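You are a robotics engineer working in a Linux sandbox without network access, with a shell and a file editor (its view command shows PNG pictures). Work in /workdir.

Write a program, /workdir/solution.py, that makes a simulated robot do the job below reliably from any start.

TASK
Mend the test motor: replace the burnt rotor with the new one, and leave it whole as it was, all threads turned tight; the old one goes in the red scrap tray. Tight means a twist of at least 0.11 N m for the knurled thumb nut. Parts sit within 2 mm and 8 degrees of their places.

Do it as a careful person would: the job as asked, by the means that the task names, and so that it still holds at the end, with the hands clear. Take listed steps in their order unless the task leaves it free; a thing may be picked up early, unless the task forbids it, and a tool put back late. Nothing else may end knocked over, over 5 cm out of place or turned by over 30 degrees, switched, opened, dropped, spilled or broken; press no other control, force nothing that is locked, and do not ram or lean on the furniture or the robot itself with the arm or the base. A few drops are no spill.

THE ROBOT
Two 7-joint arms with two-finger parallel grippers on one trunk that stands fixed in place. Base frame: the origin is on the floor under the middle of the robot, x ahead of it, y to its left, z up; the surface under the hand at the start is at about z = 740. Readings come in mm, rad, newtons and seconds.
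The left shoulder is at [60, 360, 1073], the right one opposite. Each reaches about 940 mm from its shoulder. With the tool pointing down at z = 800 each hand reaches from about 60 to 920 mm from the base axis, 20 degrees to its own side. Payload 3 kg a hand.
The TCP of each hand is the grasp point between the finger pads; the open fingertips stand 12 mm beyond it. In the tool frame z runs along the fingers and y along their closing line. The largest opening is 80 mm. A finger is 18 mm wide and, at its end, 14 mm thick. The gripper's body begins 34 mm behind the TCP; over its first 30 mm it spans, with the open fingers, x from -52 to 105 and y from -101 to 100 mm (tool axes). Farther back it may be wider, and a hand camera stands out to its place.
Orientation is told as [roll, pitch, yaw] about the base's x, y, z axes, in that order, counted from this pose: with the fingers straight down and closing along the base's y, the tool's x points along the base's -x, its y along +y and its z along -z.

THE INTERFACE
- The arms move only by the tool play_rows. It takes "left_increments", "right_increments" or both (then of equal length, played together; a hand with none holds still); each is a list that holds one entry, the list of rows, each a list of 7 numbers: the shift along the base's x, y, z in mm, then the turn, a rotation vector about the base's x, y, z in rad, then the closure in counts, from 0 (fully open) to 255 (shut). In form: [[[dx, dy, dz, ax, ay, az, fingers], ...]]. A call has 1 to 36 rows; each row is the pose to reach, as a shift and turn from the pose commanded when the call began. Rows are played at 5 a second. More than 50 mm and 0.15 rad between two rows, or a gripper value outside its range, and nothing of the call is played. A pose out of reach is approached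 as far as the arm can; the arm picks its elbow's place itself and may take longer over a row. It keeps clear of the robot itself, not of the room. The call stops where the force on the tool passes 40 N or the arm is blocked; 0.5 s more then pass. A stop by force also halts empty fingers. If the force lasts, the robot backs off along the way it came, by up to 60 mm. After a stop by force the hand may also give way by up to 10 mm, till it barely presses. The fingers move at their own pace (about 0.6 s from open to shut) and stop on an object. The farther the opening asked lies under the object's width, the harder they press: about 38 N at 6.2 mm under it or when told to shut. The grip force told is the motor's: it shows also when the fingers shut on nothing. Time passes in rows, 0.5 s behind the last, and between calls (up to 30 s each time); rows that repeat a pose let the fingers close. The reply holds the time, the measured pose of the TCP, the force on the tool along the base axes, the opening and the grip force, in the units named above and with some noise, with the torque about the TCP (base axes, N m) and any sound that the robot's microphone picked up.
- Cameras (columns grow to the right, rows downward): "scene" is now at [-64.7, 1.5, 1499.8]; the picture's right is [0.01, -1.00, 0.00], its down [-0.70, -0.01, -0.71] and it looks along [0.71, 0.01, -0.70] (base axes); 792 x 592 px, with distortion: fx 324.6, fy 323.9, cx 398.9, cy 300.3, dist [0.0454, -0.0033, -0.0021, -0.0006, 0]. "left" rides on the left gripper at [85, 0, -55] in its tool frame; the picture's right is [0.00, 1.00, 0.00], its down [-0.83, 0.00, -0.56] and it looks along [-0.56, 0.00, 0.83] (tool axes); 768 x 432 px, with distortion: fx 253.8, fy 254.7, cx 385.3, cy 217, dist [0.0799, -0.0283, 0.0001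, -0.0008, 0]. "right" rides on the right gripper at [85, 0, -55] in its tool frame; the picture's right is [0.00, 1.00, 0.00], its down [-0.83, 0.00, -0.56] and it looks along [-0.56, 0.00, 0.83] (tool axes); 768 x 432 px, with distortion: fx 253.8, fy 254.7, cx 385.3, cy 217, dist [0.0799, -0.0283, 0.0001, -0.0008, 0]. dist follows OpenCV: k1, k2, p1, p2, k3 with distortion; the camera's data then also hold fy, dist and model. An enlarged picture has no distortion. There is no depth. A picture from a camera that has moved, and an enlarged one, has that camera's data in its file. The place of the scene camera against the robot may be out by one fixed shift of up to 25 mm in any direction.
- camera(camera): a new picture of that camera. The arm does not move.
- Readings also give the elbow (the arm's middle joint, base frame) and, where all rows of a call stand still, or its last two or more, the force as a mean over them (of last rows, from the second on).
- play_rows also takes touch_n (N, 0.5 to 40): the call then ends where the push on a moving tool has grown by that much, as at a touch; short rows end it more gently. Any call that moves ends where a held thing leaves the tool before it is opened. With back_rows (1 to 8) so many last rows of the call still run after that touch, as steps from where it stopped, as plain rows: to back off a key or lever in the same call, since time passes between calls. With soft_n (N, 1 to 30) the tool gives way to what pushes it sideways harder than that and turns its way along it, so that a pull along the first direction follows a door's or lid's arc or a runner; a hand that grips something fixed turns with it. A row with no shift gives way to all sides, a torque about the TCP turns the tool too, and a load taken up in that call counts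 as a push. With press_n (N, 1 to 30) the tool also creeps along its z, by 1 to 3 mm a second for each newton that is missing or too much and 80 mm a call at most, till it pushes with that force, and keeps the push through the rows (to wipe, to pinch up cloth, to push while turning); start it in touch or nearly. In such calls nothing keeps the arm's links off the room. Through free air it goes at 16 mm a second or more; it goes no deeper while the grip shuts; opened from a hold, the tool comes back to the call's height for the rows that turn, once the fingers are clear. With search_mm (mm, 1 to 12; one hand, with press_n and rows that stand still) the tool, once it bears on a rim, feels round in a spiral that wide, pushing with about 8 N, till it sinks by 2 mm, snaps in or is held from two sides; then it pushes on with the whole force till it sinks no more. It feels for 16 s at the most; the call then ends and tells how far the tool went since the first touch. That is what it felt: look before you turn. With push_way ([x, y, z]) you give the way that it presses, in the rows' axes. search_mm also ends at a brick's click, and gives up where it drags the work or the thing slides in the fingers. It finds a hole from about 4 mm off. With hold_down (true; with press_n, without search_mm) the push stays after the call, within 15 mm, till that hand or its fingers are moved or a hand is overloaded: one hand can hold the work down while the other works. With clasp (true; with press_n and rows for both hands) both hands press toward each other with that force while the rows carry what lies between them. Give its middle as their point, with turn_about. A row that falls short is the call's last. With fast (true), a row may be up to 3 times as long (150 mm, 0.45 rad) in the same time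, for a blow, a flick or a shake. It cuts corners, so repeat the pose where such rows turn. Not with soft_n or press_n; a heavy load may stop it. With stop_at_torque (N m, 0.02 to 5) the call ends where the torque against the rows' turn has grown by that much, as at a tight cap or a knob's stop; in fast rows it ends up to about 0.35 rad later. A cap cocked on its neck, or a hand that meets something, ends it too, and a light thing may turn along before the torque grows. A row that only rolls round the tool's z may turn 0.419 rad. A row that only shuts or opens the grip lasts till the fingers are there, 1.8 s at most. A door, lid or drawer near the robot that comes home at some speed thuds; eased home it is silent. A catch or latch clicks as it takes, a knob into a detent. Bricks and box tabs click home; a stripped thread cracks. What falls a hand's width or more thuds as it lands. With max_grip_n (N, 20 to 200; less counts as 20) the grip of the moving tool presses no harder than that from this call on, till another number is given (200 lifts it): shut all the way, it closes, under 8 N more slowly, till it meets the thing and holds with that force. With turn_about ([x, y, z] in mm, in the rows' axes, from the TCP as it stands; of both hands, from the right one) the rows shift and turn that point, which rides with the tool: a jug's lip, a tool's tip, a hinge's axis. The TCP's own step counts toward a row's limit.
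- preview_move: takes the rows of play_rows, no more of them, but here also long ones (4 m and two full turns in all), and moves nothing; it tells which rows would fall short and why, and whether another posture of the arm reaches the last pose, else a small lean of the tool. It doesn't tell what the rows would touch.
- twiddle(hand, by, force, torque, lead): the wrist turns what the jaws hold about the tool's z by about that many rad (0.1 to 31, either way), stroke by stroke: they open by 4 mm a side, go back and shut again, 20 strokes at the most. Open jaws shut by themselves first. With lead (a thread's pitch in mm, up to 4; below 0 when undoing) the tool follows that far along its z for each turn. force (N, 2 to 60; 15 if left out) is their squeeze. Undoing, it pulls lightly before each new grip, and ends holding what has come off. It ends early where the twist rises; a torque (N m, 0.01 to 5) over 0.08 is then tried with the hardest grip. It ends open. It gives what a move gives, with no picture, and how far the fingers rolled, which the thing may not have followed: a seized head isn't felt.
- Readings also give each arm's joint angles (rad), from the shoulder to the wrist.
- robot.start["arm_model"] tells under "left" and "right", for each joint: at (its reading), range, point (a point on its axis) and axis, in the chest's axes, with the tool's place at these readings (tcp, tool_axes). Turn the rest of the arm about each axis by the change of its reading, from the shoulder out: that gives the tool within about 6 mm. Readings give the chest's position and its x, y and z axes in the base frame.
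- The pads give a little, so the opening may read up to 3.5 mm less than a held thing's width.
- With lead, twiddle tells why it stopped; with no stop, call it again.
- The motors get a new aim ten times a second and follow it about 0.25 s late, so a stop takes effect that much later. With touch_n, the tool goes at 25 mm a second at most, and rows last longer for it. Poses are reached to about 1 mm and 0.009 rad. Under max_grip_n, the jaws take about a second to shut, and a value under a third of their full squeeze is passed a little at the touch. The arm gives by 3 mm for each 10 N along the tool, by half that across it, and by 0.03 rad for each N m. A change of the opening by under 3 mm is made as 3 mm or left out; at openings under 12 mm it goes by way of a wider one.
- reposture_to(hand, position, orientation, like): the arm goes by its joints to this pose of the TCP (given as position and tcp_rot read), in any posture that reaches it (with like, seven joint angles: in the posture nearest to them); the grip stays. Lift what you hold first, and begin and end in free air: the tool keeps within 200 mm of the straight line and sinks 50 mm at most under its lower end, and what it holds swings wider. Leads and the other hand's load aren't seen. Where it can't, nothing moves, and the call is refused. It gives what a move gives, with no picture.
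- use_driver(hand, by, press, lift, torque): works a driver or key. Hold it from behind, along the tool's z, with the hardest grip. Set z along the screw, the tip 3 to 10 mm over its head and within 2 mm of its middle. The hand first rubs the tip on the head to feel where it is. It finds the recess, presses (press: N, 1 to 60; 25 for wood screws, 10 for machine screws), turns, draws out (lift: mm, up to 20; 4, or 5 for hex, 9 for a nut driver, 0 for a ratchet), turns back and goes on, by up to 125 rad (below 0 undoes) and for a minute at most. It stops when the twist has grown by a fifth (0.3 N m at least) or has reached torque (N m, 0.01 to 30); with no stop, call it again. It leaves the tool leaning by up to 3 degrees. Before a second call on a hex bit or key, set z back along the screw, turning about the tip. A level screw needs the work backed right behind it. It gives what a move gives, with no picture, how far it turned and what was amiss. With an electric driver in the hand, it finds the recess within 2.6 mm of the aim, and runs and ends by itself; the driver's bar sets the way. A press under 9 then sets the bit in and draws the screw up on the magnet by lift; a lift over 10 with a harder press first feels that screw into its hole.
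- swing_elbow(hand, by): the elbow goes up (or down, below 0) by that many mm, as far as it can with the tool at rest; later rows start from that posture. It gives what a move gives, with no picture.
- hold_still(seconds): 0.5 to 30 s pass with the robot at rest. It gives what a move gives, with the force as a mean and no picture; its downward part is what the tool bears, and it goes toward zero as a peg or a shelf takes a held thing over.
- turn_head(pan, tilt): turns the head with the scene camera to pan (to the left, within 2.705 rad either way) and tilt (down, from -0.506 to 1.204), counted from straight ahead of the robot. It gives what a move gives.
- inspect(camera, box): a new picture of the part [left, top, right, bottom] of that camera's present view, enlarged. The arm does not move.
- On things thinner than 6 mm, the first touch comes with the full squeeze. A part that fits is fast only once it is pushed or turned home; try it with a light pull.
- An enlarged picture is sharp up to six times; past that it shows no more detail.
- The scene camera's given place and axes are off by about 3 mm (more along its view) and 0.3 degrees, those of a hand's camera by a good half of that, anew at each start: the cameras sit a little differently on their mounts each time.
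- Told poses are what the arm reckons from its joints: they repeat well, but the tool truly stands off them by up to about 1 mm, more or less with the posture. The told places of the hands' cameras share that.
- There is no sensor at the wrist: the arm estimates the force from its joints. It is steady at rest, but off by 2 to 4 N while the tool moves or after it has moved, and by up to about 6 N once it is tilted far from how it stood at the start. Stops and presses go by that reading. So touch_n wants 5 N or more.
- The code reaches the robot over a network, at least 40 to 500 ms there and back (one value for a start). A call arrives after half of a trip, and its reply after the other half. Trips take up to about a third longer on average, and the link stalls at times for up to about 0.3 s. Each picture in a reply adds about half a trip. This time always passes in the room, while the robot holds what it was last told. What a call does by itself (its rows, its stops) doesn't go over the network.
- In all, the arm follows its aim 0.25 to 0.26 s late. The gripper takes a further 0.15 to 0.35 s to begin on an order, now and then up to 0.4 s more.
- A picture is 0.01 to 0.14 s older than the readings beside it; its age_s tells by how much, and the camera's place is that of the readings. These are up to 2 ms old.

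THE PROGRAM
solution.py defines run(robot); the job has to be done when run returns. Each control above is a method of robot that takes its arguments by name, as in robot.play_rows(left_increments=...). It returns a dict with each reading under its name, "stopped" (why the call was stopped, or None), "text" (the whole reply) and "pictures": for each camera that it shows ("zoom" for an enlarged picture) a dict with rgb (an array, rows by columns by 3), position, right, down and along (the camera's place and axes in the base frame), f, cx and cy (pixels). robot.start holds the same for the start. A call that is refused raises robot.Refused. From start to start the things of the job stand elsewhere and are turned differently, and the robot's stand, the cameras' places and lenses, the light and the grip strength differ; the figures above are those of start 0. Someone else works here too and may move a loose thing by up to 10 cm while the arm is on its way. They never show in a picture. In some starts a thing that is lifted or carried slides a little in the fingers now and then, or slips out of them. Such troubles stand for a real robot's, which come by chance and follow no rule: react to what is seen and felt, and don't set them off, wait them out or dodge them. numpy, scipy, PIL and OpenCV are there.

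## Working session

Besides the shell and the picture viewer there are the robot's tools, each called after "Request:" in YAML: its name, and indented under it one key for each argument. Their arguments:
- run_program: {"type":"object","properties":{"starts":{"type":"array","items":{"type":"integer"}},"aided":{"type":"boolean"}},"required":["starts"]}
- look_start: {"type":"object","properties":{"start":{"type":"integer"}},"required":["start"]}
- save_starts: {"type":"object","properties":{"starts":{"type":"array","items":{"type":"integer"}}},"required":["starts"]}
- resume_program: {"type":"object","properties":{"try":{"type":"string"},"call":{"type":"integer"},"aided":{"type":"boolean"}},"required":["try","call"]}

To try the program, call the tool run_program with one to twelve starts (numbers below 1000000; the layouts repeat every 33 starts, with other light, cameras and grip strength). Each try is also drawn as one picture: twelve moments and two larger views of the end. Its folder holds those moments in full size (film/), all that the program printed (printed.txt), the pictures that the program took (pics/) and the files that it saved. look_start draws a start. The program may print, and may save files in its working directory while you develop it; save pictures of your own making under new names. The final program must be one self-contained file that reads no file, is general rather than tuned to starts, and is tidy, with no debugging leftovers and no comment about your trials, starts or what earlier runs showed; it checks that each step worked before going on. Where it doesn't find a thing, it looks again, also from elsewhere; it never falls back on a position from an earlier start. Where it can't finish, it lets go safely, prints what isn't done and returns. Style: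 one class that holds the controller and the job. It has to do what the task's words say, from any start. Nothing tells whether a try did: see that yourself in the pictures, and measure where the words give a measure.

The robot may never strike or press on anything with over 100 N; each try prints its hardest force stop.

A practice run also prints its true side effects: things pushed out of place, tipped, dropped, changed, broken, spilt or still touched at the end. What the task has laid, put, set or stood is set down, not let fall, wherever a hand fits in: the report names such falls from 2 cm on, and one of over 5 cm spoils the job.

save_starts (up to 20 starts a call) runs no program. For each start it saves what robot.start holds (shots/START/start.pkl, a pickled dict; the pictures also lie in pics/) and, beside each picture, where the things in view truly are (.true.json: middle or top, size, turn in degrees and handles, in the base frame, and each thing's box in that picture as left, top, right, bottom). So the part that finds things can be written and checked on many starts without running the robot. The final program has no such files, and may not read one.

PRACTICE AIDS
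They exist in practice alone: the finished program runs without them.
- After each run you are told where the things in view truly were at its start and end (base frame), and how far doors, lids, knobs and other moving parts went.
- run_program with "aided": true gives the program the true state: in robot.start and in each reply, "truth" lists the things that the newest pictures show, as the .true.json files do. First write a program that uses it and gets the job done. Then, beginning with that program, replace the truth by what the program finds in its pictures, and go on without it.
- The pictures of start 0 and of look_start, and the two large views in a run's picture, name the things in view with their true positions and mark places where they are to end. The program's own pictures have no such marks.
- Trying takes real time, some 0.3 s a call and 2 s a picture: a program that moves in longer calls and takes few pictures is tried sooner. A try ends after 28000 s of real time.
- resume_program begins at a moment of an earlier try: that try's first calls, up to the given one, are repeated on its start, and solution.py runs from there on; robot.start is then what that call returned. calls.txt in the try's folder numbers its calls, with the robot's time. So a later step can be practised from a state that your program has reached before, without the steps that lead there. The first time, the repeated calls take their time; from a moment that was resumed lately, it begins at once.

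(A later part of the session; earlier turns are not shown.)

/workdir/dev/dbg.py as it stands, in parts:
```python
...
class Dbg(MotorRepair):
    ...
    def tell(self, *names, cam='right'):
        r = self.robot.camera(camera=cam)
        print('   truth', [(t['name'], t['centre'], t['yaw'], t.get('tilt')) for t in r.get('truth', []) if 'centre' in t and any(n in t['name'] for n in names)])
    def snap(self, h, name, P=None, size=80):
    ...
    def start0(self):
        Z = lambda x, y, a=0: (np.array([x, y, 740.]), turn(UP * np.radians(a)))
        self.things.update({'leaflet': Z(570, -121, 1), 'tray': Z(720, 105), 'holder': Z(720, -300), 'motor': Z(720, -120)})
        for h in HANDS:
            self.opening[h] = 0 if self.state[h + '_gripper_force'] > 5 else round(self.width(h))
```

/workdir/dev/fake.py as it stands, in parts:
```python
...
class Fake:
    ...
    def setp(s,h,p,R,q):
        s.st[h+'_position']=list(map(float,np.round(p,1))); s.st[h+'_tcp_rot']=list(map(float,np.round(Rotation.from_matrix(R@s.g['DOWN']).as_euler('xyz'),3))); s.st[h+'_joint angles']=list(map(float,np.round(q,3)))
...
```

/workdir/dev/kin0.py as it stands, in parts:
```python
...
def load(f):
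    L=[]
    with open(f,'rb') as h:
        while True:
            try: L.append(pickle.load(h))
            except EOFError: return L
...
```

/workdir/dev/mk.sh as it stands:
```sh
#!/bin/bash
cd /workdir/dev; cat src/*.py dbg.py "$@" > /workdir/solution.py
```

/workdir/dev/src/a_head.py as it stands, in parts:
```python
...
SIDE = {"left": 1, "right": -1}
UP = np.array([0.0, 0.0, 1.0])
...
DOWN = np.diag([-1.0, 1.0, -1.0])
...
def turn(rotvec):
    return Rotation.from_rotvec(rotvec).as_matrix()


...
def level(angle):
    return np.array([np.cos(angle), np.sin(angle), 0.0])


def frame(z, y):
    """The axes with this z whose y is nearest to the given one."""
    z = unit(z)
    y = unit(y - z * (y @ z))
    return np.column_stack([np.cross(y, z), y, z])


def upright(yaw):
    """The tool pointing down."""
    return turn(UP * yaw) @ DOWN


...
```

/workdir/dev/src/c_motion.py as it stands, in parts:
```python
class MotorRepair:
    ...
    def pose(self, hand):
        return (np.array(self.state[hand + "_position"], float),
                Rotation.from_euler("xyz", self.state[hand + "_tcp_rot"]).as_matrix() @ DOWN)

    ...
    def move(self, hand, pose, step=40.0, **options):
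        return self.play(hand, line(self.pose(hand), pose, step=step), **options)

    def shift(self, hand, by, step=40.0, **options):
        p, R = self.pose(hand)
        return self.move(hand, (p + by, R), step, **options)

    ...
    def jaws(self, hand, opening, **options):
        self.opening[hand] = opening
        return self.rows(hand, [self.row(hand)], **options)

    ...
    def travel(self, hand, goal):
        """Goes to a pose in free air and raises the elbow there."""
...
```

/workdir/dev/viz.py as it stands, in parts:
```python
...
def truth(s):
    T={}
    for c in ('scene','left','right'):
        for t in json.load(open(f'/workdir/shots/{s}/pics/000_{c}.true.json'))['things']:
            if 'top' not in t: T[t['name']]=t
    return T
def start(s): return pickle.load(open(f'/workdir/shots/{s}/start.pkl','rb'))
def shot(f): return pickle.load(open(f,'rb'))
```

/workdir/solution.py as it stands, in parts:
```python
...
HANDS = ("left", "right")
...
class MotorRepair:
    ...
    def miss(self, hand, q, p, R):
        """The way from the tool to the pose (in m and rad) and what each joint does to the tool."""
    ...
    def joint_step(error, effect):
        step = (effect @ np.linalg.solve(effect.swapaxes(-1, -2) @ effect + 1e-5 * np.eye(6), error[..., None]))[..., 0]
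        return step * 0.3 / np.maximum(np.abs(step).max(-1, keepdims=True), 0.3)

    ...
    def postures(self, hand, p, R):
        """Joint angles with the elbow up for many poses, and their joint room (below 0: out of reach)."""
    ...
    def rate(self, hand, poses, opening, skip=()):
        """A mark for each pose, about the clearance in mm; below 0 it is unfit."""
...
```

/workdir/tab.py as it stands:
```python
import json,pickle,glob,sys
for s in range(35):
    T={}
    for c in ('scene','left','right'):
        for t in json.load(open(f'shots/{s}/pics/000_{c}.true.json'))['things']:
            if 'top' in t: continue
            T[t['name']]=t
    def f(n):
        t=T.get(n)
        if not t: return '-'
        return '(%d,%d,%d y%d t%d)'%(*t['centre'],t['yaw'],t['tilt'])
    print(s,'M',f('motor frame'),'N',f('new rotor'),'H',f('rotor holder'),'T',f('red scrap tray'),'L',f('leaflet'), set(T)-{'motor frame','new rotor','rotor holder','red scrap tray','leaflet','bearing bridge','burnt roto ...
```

View /workdir/runs/009_start0/e4.png

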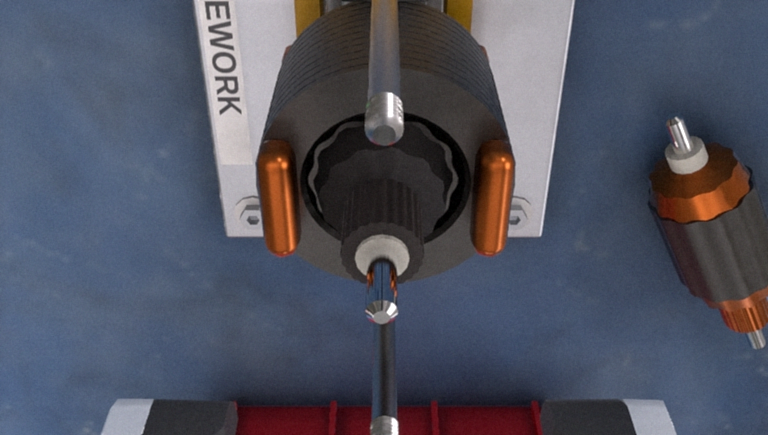

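```bash
cd /workdir; ls runs/009_start0 runs/009_start0/*; cat dev/viz.py dev/cat.py dev/fake.py; cat dev/geo.py | head -120; python tab.py 2>/dev/null | head -60
```

```text
runs/009_start0/calls.txt
runs/009_start0/e0.pkl
runs/009_start0/e0.png
runs/009_start0/e2.pkl
runs/009_start0/e2.png
runs/009_start0/e3.pkl
runs/009_start0/e3.png
runs/009_start0/e4.pkl
runs/009_start0/e4.png
runs/009_start0/e5.pkl
runs/009_start0/e5.png
runs/009_start0/film.png
runs/009_start0/log.pkl
runs/009_start0/m0.pkl
runs/009_start0/m0.png
runs/009_start0/m1.pkl
runs/009_start0/m1.png
runs/009_start0/n0.pkl
runs/009_start0/n0.png
runs/009_start0/n1.pkl
runs/009_start0/n1.png
runs/009_start0/printed.txt
runs/009_start0/solution.py

runs/009_start0:
calls.txt
e0.pkl
e0.png
e2.pkl
e2.png
e3.pkl
e3.png
e4.pkl
e4.png
e5.pkl
e5.png
film
film.png
log.pkl
m0.pkl
m0.png
m1.pkl
m1.png
n0.pkl
n0.png
n1.pkl
n1.png
pics
printed.txt
solution.py

runs/009_start0/film:
00_0s.png
01_17s.png
02_32s.png
03_54s.png
04_71s.png
05_83s.png
06_94s.png
07_111s.png
08_125s.png
09_158s.png
10_178s.png
11_198s.png

runs/009_start0/pics:
000_left.json
000_left.png
000_right.json
000_right.png
000_scene.json
000_scene.png
025_right.json
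025_right.png
027_zoom.json
027_zoom.png
035_zoom.json
035_zoom.png
061_right.json
061_right.png
063_zoom.json
063_zoom.png
070_zoom.json
070_zoom.png
073_zoom.json
073_zoom.png
078_zoom.json
078_zoom.png
079_right.json
079_right.png
085_zoom.json
085_zoom.png
088_zoom.json
088_zoom.png
090_zoom.json
090_zoom.png
import numpy as np,cv2,pickle,json
def proj(pic,P):
    P=np.atleast_2d(P); q=(P-pic['position'])@np.array([pic['right'],pic['down'],pic['along']]).T
    x,y=q[:,0]/q[:,2],q[:,1]/q[:,2]
    if 'dist' in pic:
        k1,k2,p1,p2,k3=pic['dist']; r=x*x+y*y; g=1+k1*r+k2*r*r+k3*r**3
        x,y=x*g+2*p1*x*y+p2*(r+2*x*x),y*g+p1*(r+2*y*y)+2*p2*x*y
    return np.c_[pic['cx']+pic['f']*x,pic['cy']+pic.get('fy',pic['f'])*y]
def ray(pic,uv):
    uv=np.atleast_2d(np.array(uv,float))
    K=np.array([[pic['f'],0,pic['cx']],[0,pic.get('fy',pic['f']),pic['cy']],[0,0,1]])
    n=cv2.undistortPoints(uv[:,None],K,np.array(pic.get('dist',np.zeros(5))))[:,0]
    return np.c_[n,np.ones(len(n))]@np.array([pic['right'],pic['down'],pic['along']])
def onplane(pic,uv,v,ax=2):
    r=ray(pic,uv); c=np.array(pic['position']); return c+r*((v-c[ax])/r[:,ax])[:,None]
def truth(s):
    T={}
    for c in ('scene','left','right'):
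        for t in json.load(open(f'/workdir/shots/{s}/pics/000_{c}.true.json'))['things']:
            if 'top' not in t: T[t['name']]=t
    return T
def start(s): return pickle.load(open(f'/workdir/shots/{s}/start.pkl','rb'))
def shot(f): return pickle.load(open(f,'rb'))
import sys,cv2,numpy as np
# cat.py out height cols files...
out=sys.argv[1]; H=int(sys.argv[2]); cols=int(sys.argv[3])
ims=[]
for f in sys.argv[4:]:
    im=cv2.imread(f); im=cv2.resize(im,(int(im.shape[1]*H/im.shape[0]),H),interpolation=cv2.INTER_AREA if im.shape[0]>H else cv2.INTER_CUBIC)
    cv2.putText(im,f.split('/')[-1][:-4],(4,16),0,0.5,(0,255,255),1); ims.append(im)
rows=[np.hstack(ims[i:i+cols]) for i in range(0,len(ims),cols)]
W=max(r.shape[1] for r in rows)
cv2.imwrite(out,np.vstack([np.pad(r,((0,0),(0,W-r.shape[1]),(0,0))) for r in rows]))
"""kinematic stand-in for the robot, to catch coding errors before a run"""
import sys,runpy,pickle,numpy as np,os
from scipy.spatial.transform import Rotation
class Fake:
    class Refused(Exception): pass
    def __init__(s,g,start):
        s.g=g; s.start=pickle.load(open(f'/workdir/shots/{start}/start.pkl','rb')); s.st={k:v for k,v in s.start.items() if k not in('pictures','arm_model')}; s.st['text']=''
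        s.m=g['MotorRepair'](s); s.m.state=s.st
    def out(s): return dict(s.st)
    def setp(s,h,p,R,q):
        s.st[h+'_position']=list(map(float,np.round(p,1))); s.st[h+'_tcp_rot']=list(map(float,np.round(Rotation.from_matrix(R@s.g['DOWN']).as_euler('xyz'),3))); s.st[h+'_joint angles']=list(map(float,np.round(q,3)))
    def play_rows(s,left_increments=None,right_increments=None,**k):
        for h,rows in(('left',left_increments),('right',right_increments)):
            if not rows: continue
            rows=np.array(rows[0]); assert len(rows)<=36
            p,R=s.m.pose(h); poses=[(p+r[:3],s.g['turn'](r[3:6])@R) for r in rows]
            for a,b in zip([(p,R)]+poses,poses):
                v=s.g['rotvec'](b[1]@a[1].T); roll=np.linalg.norm(np.cross(v,a[1][:,2]))<1e-3
                assert np.linalg.norm(a[0]-b[0])<=50 and np.linalg.norm(v)<=(0.419 if roll else 0.15),(a,b)
            fine=[x for a,b in zip([(p,R)]+poses,poses) for x in s.g['line'](a,b)]
            q=s.m.trace(h,s.m.joints(h),fine); assert q is not None,'cannot follow'
            s.setp(h,*poses[-1],q[-1]); s.st[h+'_gripper_width']=round(80-rows[-1,6]*80/255,1); s.st['t']=round(s.st['t']+.2*len(rows)+.7,1)
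        return s.out()
    def swing_elbow(s,hand,by):
        p,R=s.m.pose(hand); q,room=s.m.postures(hand,p[None],R[None])
        if room[0]>0: s.setp(hand,p,R,q[0])
        return s.out()
    def twiddle(s,**k): return s.out()
    def hold_still(s,**k): return s.out()
    def camera(s,camera): return dict(pictures=s.start['pictures'],text='')
    def inspect(s,camera,box): return dict(pictures={'zoom':s.start['pictures'][camera]},text='')
if __name__=='__main__':
    os.makedirs('/tmp/fk',exist_ok=True); os.chdir('/tmp/fk')
    g=runpy.run_path('/workdir/solution.py'); g['run'](Fake(g,int(sys.argv[1])))
import numpy as np
from scipy.spatial.transform import Rotation as Rot
from viz import *
UP=np.array([0,0,1.]); DOWN=np.diag([-1.,1,-1])
def unit(v): v=np.asarray(v,float); return v/np.linalg.norm(v,axis=-1,keepdims=True)
def turn(v): return Rot.from_rotvec(v).as_matrix()
def flat(a): return np.array([np.cos(a),np.sin(a),0.])
def frame(z,y):
    z=unit(z); y=unit(y-z*(y@z)); return np.c_[np.cross(y,z),y,z]
def box(lo,hi,p=np.zeros(3),R=np.eye(3)):
    lo,hi=np.array(lo,float),np.array(hi,float); return np.vstack([p+R@(lo+hi)/2,np.abs(hi-lo)/2,R.T])
def moved(b,p,R):
    out=np.einsum('...ij,bkj->...bki',R,b); out[...,0,:]+=p[...,None,:]; out[...,1,:]=b[:,1]; return out
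def box_gap(a,b):
    a=a[...,None,:,:]; u,v=np.broadcast_arrays(a[...,2:,:],b[:,2:])
    c=np.cross(u[...,:,None,:],v[...,None,:,:]).reshape(*u.shape[:-2],9,3)
    n=np.concatenate([u,v,c],-2); l=np.linalg.norm(n,axis=-1)
    reach=np.abs(n@np.swapaxes(u,-1,-2))@a[...,1,:,None]+np.abs(n@np.swapaxes(v,-1,-2))@b[:,1,:,None]
    g=(np.abs(n@(b[:,0]-a[...,0,:])[...,None])-reach)[...,0]
    return np.where(l>1e-3,g/np.maximum(l,1e-3),-np.inf).max(-1)
def point_gap(p,b):
    d=np.abs(np.einsum('bij,...bj->...bi',b[:,2:],p[...,None,:]-b[:,0]))-b[:,1]
    return np.linalg.norm(np.maximum(d,0),axis=-1)+np.minimum(d.max(-1),0)
HAND=np.array([box((-24,-101,-60),(24,101,-34)),box((-33,-101,-126),(33,101,-60)),box((-52,-25,-100),(-20,25,-45)),box((62,-22,-85),(105,22,-34)),box((20,-10,-105),(80,10,-50))])
def fingers(w):
    return np.array([box((-x,s*w/2,a),(x,s*(w/2+t),b)) for s in(-1,1) for x,t,a,b in((9,14,-8,12),(10,21,-20,-8),(11,27,-34,-20))])
# link (joint index it follows), x,y,z from joint 6 in the zero posture, radius
LINKS=np.array([(3,82,0,-384,72),(3,40,0,-330,62),(4,0,0,-265,57),(4,0,10,-210,56),(4,0,45,-160,48),(4,0,70,-120,42),(4,0,85,-80,40),(4,0,85,-40,45),(4,0,80,0,52),
 (5,0,10,0,56),(5,-44,0,-10,55),(5,-88,0,-35,48),(5,-88,0,20,48),(6,-88,0,70,47),(6,-148,0,85,30),(6,-28,0,85,30)],float)
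class Arm:
    def __init__(s,d,h):
        m=d['arm_model'][h]; c=np.array(d['chest position']); s.side=1 if h=='left' else -1
        s.at=np.array(m['at']); s.P=np.array(m['point'])+c; s.A=unit(m['axis']); s.lim=np.array(m['range'])
        s.tcp=np.array(m['tcp'])+c; s.R=np.array(m['tool_axes']).T
        R,t=s.chain(np.zeros(7)); w=R[5]@s.P[5]+t[5]; s.k=LINKS[:,0].astype(int)
        s.S=np.einsum('kji,kj->ki',R[s.k],w+LINKS[:,1:4]*[1,-s.side,1]-t[s.k])
    def chain(s,q):
        r=turn((s.A*(q-s.at)[...,None]).reshape(-1,3)).reshape(*q.shape,3,3); R=[r[...,0,:,:]]; t=[s.P[0]-R[0]@s.P[0]]
        for i in range(1,7):
            R.append(R[-1]@r[...,i,:,:]); t.append(t[-1]+(R[-2]-R[-1])@s.P[i])
        return np.stack(R,-3),np.stack(t,-2)
    def err(s,q,p,T):
        R,t=s.chain(q); tcp=R[...,6,:,:]@s.tcp+t[...,6,:]; A=np.einsum('...kij,kj->...ki',R,s.A); P=np.einsum('...kij,kj->...ki',R,s.P)+t
        J=np.concatenate([np.cross(A,tcp[...,None,:]-P)/1000,A],-1)
        return np.concatenate([(p-tcp)/1000,Rot.from_matrix(T@np.swapaxes(R[...,6,:,:]@s.R,-1,-2)).as_rotvec()],-1),J
    def ik(s,p,T):
        n=len(p); q=np.tile([0,.6,0,1.5,0,1.,0],(n,1)); d=p-s.P[0]; az=np.arctan2(d[:,1],d[:,0]); q[:,0]=az*s.A[0,2]
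        e,J=s.err(q,p,T); R,_=s.chain(q); D=T@np.swapaxes(R[:,6]@s.R,-1,-2); q[:,6]=np.arctan2(D[:,1,0]-D[:,0,1],D[:,0,0]+D[:,1,1])*J[:,6,5]
        for i in range(30):
            e,J=s.err(q,p,T); J[:,2]=0
            dq=(J@np.linalg.solve(np.swapaxes(J,1,2)@J+1e-5*np.eye(6),e[...,None]))[...,0]
            q+=dq*np.minimum(1,.3/np.abs(dq).max(1,keepdims=True).clip(1e-9)); q[:,3]=q[:,3].clip(.55)
        mid=s.lim[6].mean(); q[:,6]=(q[:,6]-mid+np.pi)%(2*np.pi)+mid-np.pi
        ok=(np.abs(e).max(1)<3e-4)&((q>s.lim[:,0]+.05)&(q<s.lim[:,1]-.05)).all(1)
        return q,ok
    def spheres(s,q):
        R,t=s.chain(q); return np.einsum('...kij,kj->...ki',R[...,s.k,:,:],s.S)+t[...,s.k,:]
    def clear(s,p,T,w,obs):
        p=np.array(p,float); T=np.array(T); q,ok=s.ik(p,T); g=np.full((len(p),3),-99.)
        if ok.any():
            g[ok,0]=(point_gap(s.spheres(q[ok]),obs).min(-1)-LINKS[:,4]).min(-1)
            g[ok,1]=box_gap(moved(HAND,p[ok],T[ok]),obs).min((1,2)); g[ok,2]=box_gap(moved(fingers(w),p[ok],T[ok]),obs).min((1,2))
        return g,q
def world(T,stage='whole'):
    def pr(n): t=T[n]; return np.array([*t['centre'][:2],740.]),turn(UP*np.radians(t['yaw']-90))
    o=[box((0,-900,700),(1200,900,740))]
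    p,R=pr('leaflet'); o+=[box((-10,-210,0),(0,210,306),p+R@[96,0,0],R@turn([0,-np.radians(29.7),0])),box((-97,-210,0),(-55,210,255),p,R)]
    p,R=pr('red scrap tray'); o+=[box(a,b,p,R) for a,b in(((-65,-80,0),(-56,80,40)),((56,-80,0),(65,80,40)),((-65,-80,0),(65,-71,40)),((-65,71,0),(65,80,40)))]
    if 'rotor holder' in T: p,R=pr('rotor holder'); o+=[box((-30,-35,0),(30,35,16),p,R)]
    p,R=pr('motor frame'); o+=[box(a,b,p,R) for a,b in(((-48,-61,0),(48,61,11)),((-22,-48,0),(22,48,16)),((-25,-25,0),(25,25,70)),((-25,-13,0),(25,13,79)),((-2.5,-35.5,0),(2.5,-30.5,107)),((-2.5,30.5,0),(2.5,35.5,107)))]
    if stage=='whole': o+=[box((-12,-42,70),(12,42,115),p,R)]
    return np.array(o)
0 M (720,-120,798 y90 t0) N (621,-62,754 y28 t90) H (720,-300,748 y90 t0) T (720,105,760 y90 t0) L (474,-123,873 y91 t0) 
1 M (770,-20,798 y90 t0) N (684,-229,754 y-38 t90) H (770,-200,748 y90 t0) T (770,205,760 y90 t0) L (519,-17,873 y89 t0) 
2 M (720,-20,798 y90 t0) N (752,-127,755 y-79 t95) H - T (720,205,760 y90 t0) L (478,-57,873 y91 t0) 
3 M (720,30,798 y90 t0) N (649,-158,754 y171 t90) H (720,-150,748 y90 t0) T (720,255,760 y90 t0) L (479,51,873 y90 t0) 
4 M (720,-20,798 y90 t0) N (640,-121,754 y-108 t90) H (720,-200,748 y90 t0) T (720,205,760 y90 t0) L (476,-20,873 y90 t0) 
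5 M (720,80,798 y90 t0) N (627,58,754 y124 t90) H (720,-100,748 y90 t0) T (720,305,760 y90 t0) L (476,80,873 y90 t0) 
6 M (770,30,798 y90 t0) N (689,-64,754 y75 t90) H (770,-150,748 y90 t0) T (770,255,760 y90 t0) L (526,30,873 y90 t0) 
7 M (720,80,798 y90 t0) N (689,-211,754 y136 t90) H (720,-100,748 y90 t0) T (720,305,760 y90 t0) L (517,63,873 y89 t0) 
8 M (720,30,798 y90 t0) N (638,-23,754 y-50 t90) H (720,-150,748 y90 t0) T (720,255,760 y90 t0) L (470,23,873 y89 t0) 
9 M (720,-70,798 y90 t0) N (756,47,754 y57 t90) H (720,-250,748 y90 t0) T (720,155,760 y90 t0) L (505,28,873 y86 t0) 
10 M (770,30,798 y90 t0) N (886,-131,754 y108 t90) H (770,-150,748 y90 t0) T (749,158,760 y1 t0) L (525,38,873 y92 t0) 
11 M (720,-70,798 y90 t0) N (885,-163,754 y166 t90) H - T (720,155,760 y90 t0) L (472,-100,873 y88 t0) 
12 M (720,-70,798 y90 t0) N (869,-163,754 y-8 t90) H (720,-250,748 y90 t0) T (720,155,760 y90 t0) L (519,-166,873 y85 t0) 
13 M (720,-70,798 y90 t0) N (810,-9,754 y-44 t90) H (720,-250,748 y90 t0) T (720,155,760 y90 t0) L (509,23,873 y82 t0) 
14 M (720,30,798 y90 t0) N (786,83,757 y-96 t82) H (720,-150,748 y90 t0) T (720,255,760 y90 t0) L (487,13,873 y93 t0) 
15 M (770,30,798 y90 t0) N (707,85,754 y175 t90) H (770,-150,748 y90 t0) T (770,255,760 y90 t0) L (553,42,873 y93 t0) 
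16 M (770,-20,798 y90 t0) N (690,46,754 y118 t90) H (770,-200,748 y90 t0) T (770,205,760 y90 t0) L (526,-20,873 y90 t0) 
17 M (720,-120,798 y90 t0) N (817,-57,754 y51 t90) H (720,-300,748 y90 t0) T (720,105,760 y90 t0) L (495,-199,873 y83 t0) 
18 M (770,30,798 y90 t0) N (675,-178,754 y146 t90) H (770,-150,748 y90 t0) T (770,255,760 y90 t0) L (549,128,873 y82 t0) 
19 M (720,30,798 y90 t0) N (825,11,754 y-53 t90) H (720,-150,748 y90 t0) T (720,255,760 y90 t0) L (540,-67,873 y94 t0) 
20 M (770,-70,798 y90 t0) N (764,50,754 y-75 t90) H (770,-250,748 y90 t0) T (770,155,760 y90 t0) L (553,5,873 y98 t0) 
21 M (720,-120,798 y90 t0) N (635,-120,754 y27 t90) H (720,-300,748 y90 t0) T (720,105,760 y90 t0) L (484,-116,873 y90 t0) 
22 M (720,80,798 y90 t0) N (651,16,754 y173 t90) H (720,-100,748 y90 t0) T (720,305,760 y90 t0) L (510,38,873 y89 t0) 
23 M (720,-20,798 y90 t0) N (643,-132,754 y-77 t90) H (720,-200,748 y90 t0) T (720,205,760 y90 t0) L (482,-30,873 y90 t0) 
24 M (720,80,798 y90 t0) N (618,-128,754 y-104 t90) H (720,-100,748 y90 t0) T (720,305,760 y90 t0) L (496,169,873 y85 t0) 
25 M (720,-20,798 y90 t0) N (912,-160,754 y-52 t90) H (720,-200,748 y90 t0) T (720,205,760 y90 t0) L (513,-143,873 y88 t0) 
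26 M (770,-70,798 y90 t0) N (833,-232,754 y-131 t90) H (770,-250,748 y90 t0) T (770,155,760 y90 t0) L (533,-113,873 y92 t0) 
27 M (720,-70,798 y90 t0) N (831,-136,754 y-71 t90) H (720,-250,748 y90 t0) T (720,155,760 y90 t0) L (494,-131,873 y90 t0) 
28 M (720,-70,798 y90 t0) N (643,-295,754 y-7 t90) H (720,-250,748 y90 t0) T (720,155,760 y90 t0) L (476,-201,873 y88 t0) 
29 M (770,-120,798 y90 t0) N (700,-262,755 y-90 t95) H - T (770,105,760 y90 t0) L (519,-114,873 y90 t0) 
30 M (720,-20,798 y90 t0) N (695,-130,754 y67 t90) H (720,-200,748 y90 t0) T (720,205,760 y90 t0) L (491,-14,873 y90 t0) 
31 M (720,30,798 y90 t0) N (646,31,754 y-126 t89) H (720,-150,748 y90 t0) T (720,255,760 y90 t0) L (477,31,873 y91 t0) 
32 M (770,-20,798 y90 t0) N (789,98,754 y-62 t90) H (770,-200,748 y90 t0) T (770,205,760 y90 t0) L (560,-134,873 y85 t0) 
33 M (720,-120,798 y90 t0) N (621,-62,754 y28 t90) H (720,-300,748 y90 t0) T (720,105,760 y90 t0) L (474,-123,873 y91 t0) 
34 M (770,-20,798 y90 t0) N (684,-229,754 y-38 t90) H (770,-200,748 y90 t0) T (770,205,760 y90 t0) L (519,-17,873 y89 t0) 
```

```bash
cd /workdir; tail -12 runs/009_start0/printed.txt; tail -3 runs/009_start0/calls.txt; cat > dev/e6.py <<'EOF'
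def run(robot):
    j=Dbg(robot); j.start0(); h='left'
    j.opening[h]=26
    R=upright(np.pi/2); C=np.array([720,-120,833.])
    j.travel(h,(C+UP*45,R))
    j.snap(h,'a0',[720,-120,820],80)
    j.tell('burnt','stator','frame',cam=h)
    for k,(up,d) in enumerate([(16,(0,0)),(16,(1.3,0)),(16,(0,-1.3)),(8,(-1.2,1.2))]):
        j.move(h,(C,R),step=10)
        j.jaws(h,0)
        j.shift(h,UP*22,step=5)
        j.tell('burnt','stator','frame',cam=h)
        j.move(h,(C+[*d,22],R))
        j.move(h,(C+[*d,up],R),step=3,touch_n=5)
        j.jaws(h,26)
        j.move(h,(C+UP*40,R),step=10)
        j.tell('burnt','stator','frame',cam=h)
        j.snap(h,'b%d'%k,[720,-120,820],80)
    j.move(h,(C,R),step=10)
    j.jaws(h,0)
    j.shift(h,UP*115,step=8)
    j.tell('burnt','stator','frame',cam=h)
    j.snap(h,'c0',j.pose(h)[0]-UP*20,100)
    th=np.radians(40); z=np.array([0,-np.cos(th),-np.sin(th)]); T=frame(z,R[:,1]); print(T)
    tip=np.array([720,105-45,745.]); p=tip-z*82.7
    j.travel(h,(p+UP*60,T))
    j.move(h,(p+UP*8,T),step=10)
    j.move(h,(p-UP*5,T),step=2,touch_n=5)
    j.tell('burnt','tray',cam=h)
    j.jaws(h,40)
    j.shift(h,UP*70)
    j.tell('burnt','tray',cam=h)
    j.opening[h]=26
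    for k,(dp,yaw) in enumerate([((0,0,45),np.pi/2),((0,50,90),np.pi/2),((0,85,130),np.pi/2)]):
        j.travel(h,(C+dp,upright(yaw)))
        j.snap(h,'d%d'%k,[720,-120,810],80)
    j.travel(h,(np.array([600,430,1080.]),DOWN))
EOF
python - <<'EOF'
import sys; sys.path.insert(0,'/workdir/dev')
from viz import *
np.set_printoptions(precision=2,suppress=True)
s=shot('/workdir/runs/009_start0/e4.pkl'); print({k:v for k,v in s['pic'].items() if k!='rgb'}); print(s['last']['right_position'], s['last']['right_tcp_rot']); print(s['truth'])
EOF
```

```text
  174.8 play_ r [720.1, -120.5, 841.7] [0.002, 0.0, 1.571] F [1.2, 0.4, 0.4] w 23.7 38.2 q 0.075 -1.182 
  177.7 play_ r [719.8, -120.1, 892.1] [0.002, 0.0, 1.571] F [-0.1, 0.5, 1.0] w 23.7 37.4 q 0.086 -1.183 
   truth [('motor frame', [720.0, -120.0, 798.0], 90.0, 0), ('field stator', [719.0, -119.0, 793.0], 90.0, 0), ('bearing bridge', [719.0, -119.0, 878.0], 90.0, 0), ('burnt rotor', [720.0, -120.0, 798.0], 90.0, 0)]
  180.4 play_ r [790.3, -399.8, 890.9] [0.0, 0.0, 1.571] F [1.2, 0.8, 0.1] w 23.7 37.8 q 0.016 -1.62 
  182.4 play_ r [791.0, -400.2, 782.5] [0.0, 0.0, 1.571] F [0.7, 0.7, 1.0] w 23.7 38.3 q 0.021 -1.613 
  184.4 play_ r [790.3, -400.5, 771.9] [0.0, 0.0, 1.571] F [0.2, 0.7, 0.4] w 23.7 37.9 q 0.023 -1.613 ["stopped in row 6 (right hand): the force on the tool changed by as much as was asked; the commanded pose now lies on the row's line, as far along as t"]
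  185.7 play_ r [790.4, -400.5, 771.9] [0.0, 0.0, 1.571] F [0.2, 0.7, 0.5] w 39.9 0.1 q 0.023 -1.613 
  186.8 play_ r [790.8, -400.3, 821.2] [0.002, 0.0, 1.571] F [0.7, 0.3, -0.1] w 39.9 0.0 q 0.028 -1.611 
  190.7 play_ r [719.7, -119.7, 879.3] [0.002, 0.0, 1.571] F [0.2, 0.7, 0.2] w 39.9 0.0 q 0.11 -1.169 
  194.0 play_ r [720.0, -120.0, 880.4] [-0.002, 0.003, 0.0] F [-0.1, 0.3, -0.2] w 39.9 0.1 q -0.187 0.262 
  197.1 play_ r [599.4, -450.3, 1080.0] [0.0, 0.002, 0.0] F [0.3, 1.5, -0.4] w 39.9 0.1 q -0.391 -0.164 
  198.0 swing r [599.4, -450.2, 1079.9] [-0.002, 0.002, -0.002] F [0.1, 1.5, -0.4] w 39.9 0.1 q -0.391 -0.161 ['right hand out of reach, approached as far as the arm can: row 1']
67 194.2 s inspect
68 197.1 s play_rows
69 198.0 s swing_elbow
{'position': array([ 719.2, -204.8,  934.6]), 'right': array([-1., -0.,  0.]), 'down': array([0.  , 0.83, 0.56]), 'along': array([-0.  ,  0.56, -0.83]), 'f': 780.1, 'cx': 386.9, 'cy': 186.9, 'age_s': 0.044}
[719.7, -119.7, 879.3] [0.002, 0.0, 1.571]
[{'name': 'motor frame', 'centre': [720.0, -120.0, 798.0], 'size': [82.0, 28.0, 99.0], 'yaw': 90.0, 'tilt': 0, 'foot_top_z': [748.0, 847.0]}, {'name': 'field stator', 'centre': [719.0, -119.0, 793.0], 'size': [50.0, 50.0, 52.0], 'yaw': 90.0, 'tilt': 0, 'foot_top_z': [767.0, 819.0]}, {'name': 'new rotor', 'centre': [621.0, -62.0, 754.0], 'size': [29.0, 29.0, 96.0], 'yaw': 28.0, 'tilt': 90, 'foot_top_z': [734.0, 774.0]}, {'name': 'bearing bridge', 'centre': [790.0, -399.0, 757.0], 'size': [82.0, 24.0, 35.0], 'yaw': 90.0, 'tilt': 0, 'foot_top_z': [740.0, 775.0]}, {'name': 'knurled thumb nut', 'centre': [801.0, -228.0, 746.0], 'size': [18.0, 18.0, 13.0], 'yaw': 100.0, 'tilt': 0, 'foot_top_z': [740.0, 753.0]}, {'name': 'knurled thumb nut', 'centre': [767.0, -209.0, 746.0], 'size':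 [18.0, 18.0, 13.0], 'yaw': -161.0, 'tilt': 0, 'foot_top_z': [740.0, 753.0]}, {'name': 'burnt rotor', 'centre': [720.0, -120.0, 798.0], 'size': [29.0, 29.0, 96.0], 'yaw': 90.0, 'tilt': 0, 'foot_top_z': [750.0, 847.0]}, {'name': 'red scrap tray', 'top': [720.0, 105.0, 743.0], 'size': [150.0, 120.0], 'yaw': 90.0}, {'name': 'rotor holder', 'centre': [720.0, -300.0, 748.0], 'size': [70.0, 60.0, 16.0], 'yaw': 90.0, 'tilt': 0, 'foot_top_z': [740.0, 756.0]}, {'name': 'leaflet', 'centre': [474.0, -123.0, 873.0], 'size': [420.0, 193.0, 265.0], 'yaw': 91.0, 'tilt': 0, 'foot_top_z': [740.0, 1005.0]}, {'name': 'red scrap tray', 'centre': [720.0, 105.0, 760.0], 'size': [160.0, 130.0, 40.0], 'yaw': 90.0, 'tilt': 0, 'foot_top_z': [740.0, 780.0]}]
```

```bash
cd /workdir; dev/mk.sh e6.py; python dev/fake.py 0 | tail -8
```

```text
Traceback (most recent call last):
  File "/workdir/dev/fake.py", line 34, in <module>
    g=runpy.run_path('/workdir/solution.py'); g['run'](Fake(g,int(sys.argv[1])))
                                              ~~~~~~~~^^^^^^^^^^^^^^^^^^^^^^^^^^
  File "/workdir/solution.py", line 387, in run
    j.travel(h,(C+UP*45,R))
    ~~~~~~~~^^^^^^^^^^^^^^^
  File "/workdir/solution.py", line 348, in travel
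    raise RuntimeError("the %s arm finds no clear way" % hand)
RuntimeError: the left arm finds no clear way
```

```bash
cd /workdir; python - <<'EOF'
import re
s=open('dev/fake.py').read()
s=s.replace("g=runpy.run_path('/workdir/solution.py'); g['run'](Fake(g,int(sys.argv[1])))",
"""g=runpy.run_path('/workdir/solution.py'); f=Fake(g,int(sys.argv[1]))
    if len(sys.argv)>2:
        fh=open('/workdir/runs/'+sys.argv[2]+'/log.pkl','rb')
        while 1:
            try: l=pickle.load(fh)[2]
            except EOFError: break
        l={k:v for k,v in l.items() if k.startswith(('left_','right_'))}; f.st.update(l); f.start.update(l)
    g['run'](f)""")
open('dev/fake.py','w').write(s)
EOF
python dev/fake.py 0 009_start0 | tail -8
```

```text
Traceback (most recent call last):
  File "/workdir/dev/fake.py", line 41, in <module>
    g['run'](f)
    ~~~~~~~~^^^
  File "/workdir/solution.py", line 387, in run
    j.travel(h,(C+UP*45,R))
    ~~~~~~~~^^^^^^^^^^^^^^^
  File "/workdir/solution.py", line 348, in travel
    raise RuntimeError("the %s arm finds no clear way" % hand)
RuntimeError: the left arm finds no clear way
```

```bash
cd /workdir; cat > /tmp/t.py <<'EOF'
import sys,runpy,numpy as np
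sys.path.insert(0,'/workdir/dev'); import fake
g=runpy.run_path('/workdir/solution.py'); globals().update(g)
f=fake.Fake(g,0); j=Dbg(f); j.start0()
for h in HANDS:
  for yaw in (90,-90,70,110,-70,-110):
    print(h,yaw,j.rate(h,[(np.array([720,-120,z]),upright(np.radians(yaw))) for z in (833,878,950)],26), j.postures(h,np.array([[720,-120,878.]]),upright(np.radians(yaw))[None]))
EOF
cd /tmp; python t.py
```

```text
left 90 [-99. -99. -99.] (array([[0.63, 1.12, 0.  , 0.8 , 0.  , 1.25, 2.2 ]]), array([-1.]))
left -90 [-99. -99. -99.] (array([[ 0.63,  1.12,  0.  ,  0.8 ,  0.  ,  1.25, -0.94]]), array([-1.]))
left 70 [-99. -99. -99.] (array([[0.63, 1.12, 0.  , 0.8 , 0.  , 1.25, 1.85]]), array([-1.]))
left 110 [-99. -99. -99.] (array([[ 0.63,  1.12,  0.  ,  0.8 ,  0.  ,  1.25, -3.73]]), array([-1.]))
left -70 [-99. -99. -99.] (array([[ 0.63,  1.12,  0.  ,  0.8 ,  0.  ,  1.25, -0.59]]), array([-1.]))
left -110 [-99. -99. -99.] (array([[ 0.63,  1.12,  0.  ,  0.8 ,  0.  ,  1.25, -1.29]]), array([-1.]))
right 90 [ 2.   21.5  22.35] (array([[ 0.35,  0.69,  0.  ,  1.57, -0.  ,  0.88, -1.22]]), array([0.63]))
right -90 [2.   7.88 7.88] (array([[ 0.35,  0.69,  0.  ,  1.57, -0.  ,  0.88,  1.92]]), array([0.16]))
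right 70 [ 2.   19.   22.35] (array([[ 0.35,  0.69,  0.  ,  1.57, -0.  ,  0.88, -0.87]]), array([0.63]))
right 110 [ 2.   19.   22.35] (array([[ 0.35,  0.69,  0.  ,  1.57, -0.  ,  0.88, -1.57]]), array([0.63]))
right -70 [ 2.   19.   22.37] (array([[ 0.35,  0.69,  0.  ,  1.57, -0.  ,  0.88,  1.57]]), array([0.51]))
right -110 [-99. -99. -99.] (array([[ 0.35,  0.69,  0.  ,  1.57, -0.  ,  0.88,  2.27]]), array([-0.19]))
```

```bash
cd /workdir; cat > /tmp/t.py <<'EOF'
import sys,runpy,numpy as np
sys.path.insert(0,'/workdir/dev'); import fake
g=runpy.run_path('/workdir/solution.py'); globals().update(g)
f=fake.Fake(g,0); j=Dbg(f); j.start0()
np.set_printoptions(precision=4)
h='left'; p=np.array([[720,-120,878.]]); R=upright(-np.pi/2)[None]
q,_=j.postures(h,p,R); print(q, j.miss(h,q,p,R)[0]); print(j.arms[h])
for i in range(10):
    e,J=j.miss(h,q,p,R); J[:,2]=0; q=q+j.joint_step(e,J); print(q,e)
EOF
cd /tmp; python t.py
```

```text
[[ 0.6289  1.1214  0.      0.7982  0.0001  1.2533 -0.9418]] [[ 0.0202 -0.0147  0.0052 -0.0184 -0.0252  0.    ]]
{'at': array([ 0.3229, -0.0319,  0.0838,  2.0106,  0.0024,  1.1631,  0.4037]), 'range': array([[-2.8623,  2.8623],
       [-1.7279,  1.7279],
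       [-2.8623,  2.8623],
       [ 0.1047,  3.0369],
       [-2.8623,  2.8623],
       [-0.576 ,  3.1241],
       [-3.6477,  2.0769]]), 'point': array([[  60.172 ,  360.188 , 1073.2   ],
       [  60.172 ,  360.188 , 1073.2   ],
       [  50.5726,  363.3899, 1389.    ],
       [ 126.3661,  330.7748, 1391.7   ],
       [ 480.2357,  178.504 , 1315.    ],
       [ 480.2357,  178.504 , 1315.    ],
       [ 561.0287,  143.7878, 1208.    ]]), 'axis': array([[ 0.    ,  0.    , -1.    ],
       [ 0.3175,  0.9483,  0.    ],
       [ 0.0302, -0.0101, -0.9995],
       [ 0.3957,  0.9184,  0.0027],
       [-0.8434,  0.3623,  0.3967],
       [ 0.3949,  0.9187,  0.0005],
       [-0.    , -0.0005,  1.    ]]), 'tcp': array([ 561.0288,  143.8878, 1108.    ]), 'tool': array([[-1.    ,  0.0021,  0.    ],
       [ 0.0021,  1.    ,  0.0005],
       [ 0.    ,  0.0005, -1.    ]]), 'balls': array([[ 126.5581,  330.6527, 1392.0902],
       [ 187.3646,  304.3993, 1409.2171],
       [ 256.7223,  274.4809, 1420.1438],
       [ 299.1637,  245.3735, 1398.3152],
       [ 327.5176,  195.1081, 1378.4546],
       [ 351.3851,  157.652 , 1362.568 ],
       [ 379.2007,  129.3835, 1346.6878],
       [ 412.9386,  114.8964, 1330.817 ],
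       [ 448.6505,  105.0031, 1314.9494],
       [ 476.286 ,  169.317 , 1314.9937],
       [ 520.6584,  161.1184, 1324.9873],
       [ 561.0815,  143.7156, 1359.9746],
       [ 561.0804,  143.7604, 1294.9747],
       [ 561.0654,  143.8127, 1244.9747],
       [ 621.0639,  143.682 , 1229.9692],
       [ 501.0642,  143.9634, 1229.9802]])}
[[ 0.6289  1.2822  0.      0.4982  0.0001  1.3624 -0.9418]] [[ 0.0202 -0.0147  0.0052 -0.0184 -0.0252  0.    ]]
[[ 0.6289  1.446   0.      0.1982  0.0001  1.4981 -0.9418]] [[ 0.0073 -0.0053  0.0004 -0.0007 -0.001  -0.    ]]
[[ 0.6289  1.2819  0.      0.4982  0.0001  1.3616 -0.9418]] [[ 0.0124 -0.009   0.0003 -0.0004 -0.0006 -0.    ]]
[[ 0.6289  1.4458  0.      0.1982  0.0001  1.4975 -0.9418]] [[ 0.0071 -0.0052  0.     -0.     -0.     -0.    ]]
[[ 0.6289  1.2819  0.      0.4982  0.0001  1.3615 -0.9418]] [[ 0.0122 -0.0089  0.0001  0.0001  0.0001 -0.    ]]
[[ 0.6289  1.4458  0.      0.1982  0.0001  1.4975 -0.9418]] [[ 0.0071 -0.0052  0.      0.      0.     -0.    ]]
[[ 0.6289  1.2819  0.      0.4982  0.0001  1.3615 -0.9418]] [[ 0.0122 -0.0089  0.0001  0.0001  0.0002 -0.    ]]
[[ 0.6289  1.4458  0.      0.1982  0.0001  1.4975 -0.9418]] [[ 0.0071 -0.0052  0.      0.      0.     -0.    ]]
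[[ 0.6289  1.2819  0.      0.4982  0.0001  1.3615 -0.9418]] [[ 0.0122 -0.0089  0.0001  0.0001  0.0002 -0.    ]]
[[ 0.6289  1.4458  0.      0.1982  0.0001  1.4975 -0.9418]] [[ 0.0071 -0.0052  0.      0.      0.     -0.    ]]
```

```bash
cd /workdir; cat > dev/off.py <<'EOF'
"""offline helpers"""
import sys,runpy,glob,numpy as np
sys.path.insert(0,'/workdir/dev'); import fake,viz
src=''.join(open(f).read() for f in sorted(glob.glob('/workdir/dev/src/*.py')))
g={}; exec(src,g); globals().update({k:v for k,v in g.items() if not k.startswith('__')})
np.set_printoptions(precision=1,suppress=True,linewidth=200)
def world(s):
    f=fake.Fake(g,s); j=MotorRepair(f); T=viz.truth(s)
    def pr(n): t=T[n]; return np.array([*t['centre'][:2],740.]),turn(UP*np.radians(t['yaw']-90))
    p,R=pr('leaflet'); j.things['leaflet']=(p+R@[96,0,0],R)
    j.things['tray']=pr('red scrap tray'); j.things['motor']=pr('motor frame')
    if 'rotor holder' in T: j.things['holder']=pr('rotor holder')
    for h in HANDS:
        p=np.array([600,SIDE[h]*440,1080.]); q,_=j.postures(h,p[None],DOWN[None]); f.setp(h,p,DOWN,q[0])
    j.state=f.st
    return j,T
EOF
cat > /tmp/t.py <<'EOF'
import sys; sys.path.insert(0,'/workdir/dev')
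from off import *
for s in range(33):
    j,T=world(s); m=j.things['motor'][0]; tp,tR=j.things['tray']; out=[]
    for h in HANDS:
        a=j.rate(h,[(m+UP*z,upright(y)) for z in (140,210) for y in (np.pi/2,-np.pi/2)],26).reshape(2,2).min(0).max()
        th=np.radians(40); az=np.radians(np.arange(0,360,15)); P=[]
        for x in az:
            z=level(x)*np.cos(th)-UP*np.sin(th); R=frame(z,np.cross(UP,level(x))); 
            if R[2,0]<0: R=R@np.diag([-1,-1,1])
            P.append((tp+UP*5+level(x)*40-z*82.7,R))
        r=j.rate(h,P,34); out.append('%s %5.1f lay %5.1f az %3d n %2d'%(h[0],a,r.max(),np.degrees(az[r.argmax()]),(r>3).sum()))
    print(s,m[:2],*out)
EOF
python /tmp/t.py
```

```text
0 [ 720. -120.] l -99.0 lay  13.3 az 270 n  9 r  21.5 lay   7.2 az 105 n  3
1 [770. -20.] l -99.0 lay  13.3 az 270 n  7 r  16.4 lay  -9.0 az  59 n  0
2 [720. -20.] l  21.5 lay  13.3 az 270 n 12 r  21.5 lay   7.2 az  75 n  1
3 [720.  30.] l  21.5 lay  13.3 az 270 n  9 r  21.5 lay  -3.6 az  75 n  0
4 [720. -20.] l  21.5 lay  13.3 az 270 n  9 r  21.5 lay   7.2 az  75 n  1
5 [720.  80.] l  21.5 lay  13.3 az 270 n 11 r  11.8 lay -99.0 az   0 n  0
6 [770.  30.] l  19.3 lay  13.3 az 270 n  7 r -99.0 lay -99.0 az   0 n  0
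7 [720.  80.] l  21.5 lay  13.3 az 270 n 10 r  12.0 lay -99.0 az   0 n  0
8 [720.  30.] l  21.5 lay  13.3 az 270 n 11 r  21.5 lay  -1.5 az  75 n  0
9 [720. -70.] l  16.4 lay  13.3 az 270 n  5 r  21.5 lay   7.2 az  75 n  1
10 [770.  30.] l  19.2 lay  20.2 az 270 n  6 r -99.0 lay -15.3 az  14 n  0
11 [720. -70.] l  16.2 lay  13.3 az 270 n  9 r  21.5 lay   7.2 az  75 n  1
12 [720. -70.] l  16.1 lay  13.3 az 270 n  7 r  21.5 lay   7.2 az  75 n  2
13 [720. -70.] l  16.2 lay  13.3 az 270 n  4 r  21.5 lay   7.2 az  75 n  1
14 [720.  30.] l  21.5 lay  13.3 az 270 n 10 r  21.5 lay  -5.4 az  75 n  0
15 [770.  30.] l  19.3 lay  13.3 az 270 n  6 r -99.0 lay -99.0 az   0 n  0
16 [770. -20.] l -99.0 lay  13.3 az 270 n  6 r  16.3 lay  -8.8 az  59 n  0
17 [ 720. -120.] l -99.0 lay  13.3 az 270 n  7 r  21.5 lay   7.2 az 105 n  3
18 [770.  30.] l  19.2 lay  13.3 az 270 n  4 r -99.0 lay -99.0 az   0 n  0
19 [720.  30.] l  21.5 lay  13.3 az 270 n  9 r  21.5 lay  -3.7 az  75 n  0
20 [770. -70.] l -99.0 lay  13.3 az 270 n  5 r  21.5 lay   3.4 az  59 n  1
21 [ 720. -120.] l -99.0 lay  13.3 az 270 n  6 r  21.5 lay   7.2 az 105 n  3
22 [720.  80.] l  21.5 lay  13.3 az 270 n 10 r  11.9 lay -99.0 az   0 n  0
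23 [720. -20.] l  21.5 lay  13.3 az 270 n  9 r  21.5 lay   7.2 az  75 n  1
24 [720.  80.] l  21.5 lay  13.3 az 270 n  9 r  11.8 lay -99.0 az   0 n  0
25 [720. -20.] l  21.5 lay  13.3 az 270 n 11 r  21.5 lay   5.5 az  75 n  1
26 [770. -70.] l -99.0 lay  13.3 az 270 n  6 r  21.5 lay   3.2 az  59 n  2
27 [720. -70.] l  16.1 lay  13.3 az 270 n  8 r  21.5 lay   7.2 az  75 n  1
28 [720. -70.] l  16.3 lay  13.3 az 270 n 12 r  21.5 lay   7.2 az  75 n  1
29 [ 770. -120.] l -99.0 lay  13.3 az 270 n  6 r  21.5 lay   7.2 az  75 n  2
30 [720. -20.] l  21.5 lay  13.3 az 270 n  9 r  21.5 lay   7.2 az  75 n  1
31 [720.  30.] l  21.5 lay  13.3 az 270 n 10 r  21.5 lay  -3.3 az  75 n  0
32 [770. -20.] l -99.0 lay  13.3 az 270 n  7 r  16.3 lay -10.4 az  59 n  0
```

```bash
cd /workdir; cat > dev/e6.py <<'EOF'
def tilted(az,al):
    w=level(az); z=-w*np.sin(al)-UP*np.cos(al); x=w*np.cos(al)-UP*np.sin(al); return np.column_stack([x,np.cross(z,x),z])
def run(robot):
    j=Dbg(robot); j.start0(); h='left'
    j.opening[h]=26
    R=tilted(np.pi/2,np.pi/4); C=np.array([720,-118,836.5])
    j.travel(h,(C+UP*45,R))
    j.snap(h,'a0',[720,-120,830],100)
    j.travel('right',(np.array([730,-260,900.]),tilted(np.pi*1.5,0.3)))
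    j.tell('burnt','stator','frame',cam=h)
    for k,(up,d) in enumerate([(16,(0,0)),(16,(1.3,0)),(16,(0,-1.3)),(8,(-1.2,1.2))]):
        j.move(h,(C+UP*5,R),step=10)
        j.move(h,(C,R),step=3,touch_n=5)
        j.jaws(h,0)
        if k==0: j.snap(h,'a1',[720,-120,830],100)
        j.shift(h,UP*22,step=5)
        if k==0: j.snap(h,'a2',[720,-120,830],100); j.snap('right','a3',[720,-120,830],100)
        j.tell('burnt','stator','frame',cam=h)
        j.move(h,(C+[*d,22],R))
        j.move(h,(C+[*d,up],R),step=3,touch_n=5)
        j.jaws(h,26)
        j.move(h,(C+UP*40,R),step=10)
        j.tell('burnt','stator','frame',cam=h)
        j.snap('right','b%d'%k,[720,-120,830],80)
    j.move(h,(C+UP*5,R),step=10)
    j.move(h,(C,R),step=3,touch_n=5)
    j.jaws(h,0)
    j.shift(h,UP*115,step=8)
    j.tell('burnt','stator','frame',cam=h)
    j.snap(h,'c0',j.pose(h)[0]-UP*35,130)
    j.snap('right','c1',[720,-120,810],80)
    T=tilted(np.pi/2,np.pi/4)@np.diag([-1,-1,1])
    p=np.array([720,105+40,743+14.5+2])
    j.travel(h,(p+UP*70,T))
    j.snap(h,'c2',j.pose(h)[0]-[0,35,0],130)
    j.move(h,(p+UP*8,T),step=10)
    j.move(h,(p-UP*5,T),step=2,touch_n=5)
    j.tell('burnt','tray',cam=h)
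    j.jaws(h,30)
    j.shift(h,UP*70)
    j.tell('burnt','tray',cam=h)
    j.snap(h,'c3',[720,105,750],150)
    j.travel(h,(np.array([600,430,1080.]),DOWN))
    h='right'
    for k,(dp,yaw) in enumerate([((0,0,45),np.pi/2),((0,-60,80),np.pi/2),((-50,0,120),0)]):
        j.travel(h,(C+dp,upright(yaw)))
        j.snap(h,'d%d'%k,[720,-120,810],80)
EOF
dev/mk.sh e6.py; python dev/fake.py 0 009_start0 | tail -8
```

```text
  66.2 play_ l [720.0, 145.0, 824.5] [0.0, 0.785, 1.571] F [-0.3, 1.5, 0.9] w 30.0 0.1 q 0.001 0.967 ['']
   truth []
  70.3 play_ l [600.0, 430.0, 1080.0] [0.0, 0.0, 0.0] F [-0.3, 1.5, 0.9] w 30.0 0.1 q -0.265 -0.125 ['']
  70.3 swing l [600.0, 430.0, 1080.0] [0.0, 0.0, 0.0] F [-0.3, 1.5, 0.9] w 30.0 0.1 q 0.0 -0.129 ['']
  71.8 play_ r [720.0, -118.0, 881.5] [0.0, 0.0, 1.571] F [0.1, 1.5, -0.4] w 40.0 0.1 q -0.156 -1.291 ['']
  72.9 play_ r [720.0, -178.0, 916.5] [0.0, 0.0, 1.571] F [0.1, 1.5, -0.4] w 40.0 0.1 q -0.179 -1.375 ['']
  76.0 play_ r [670.0, -118.0, 956.5] [0.0, 0.0, 0.0] F [0.1, 1.5, -0.4] w 40.0 0.1 q -0.442 0.226 ['']
  76.0 swing r [670.0, -118.0, 956.5] [0.0, 0.0, 0.0] F [0.1, 1.5, -0.4] w 40.0 0.1 q 0.0 0.377 ['']
```

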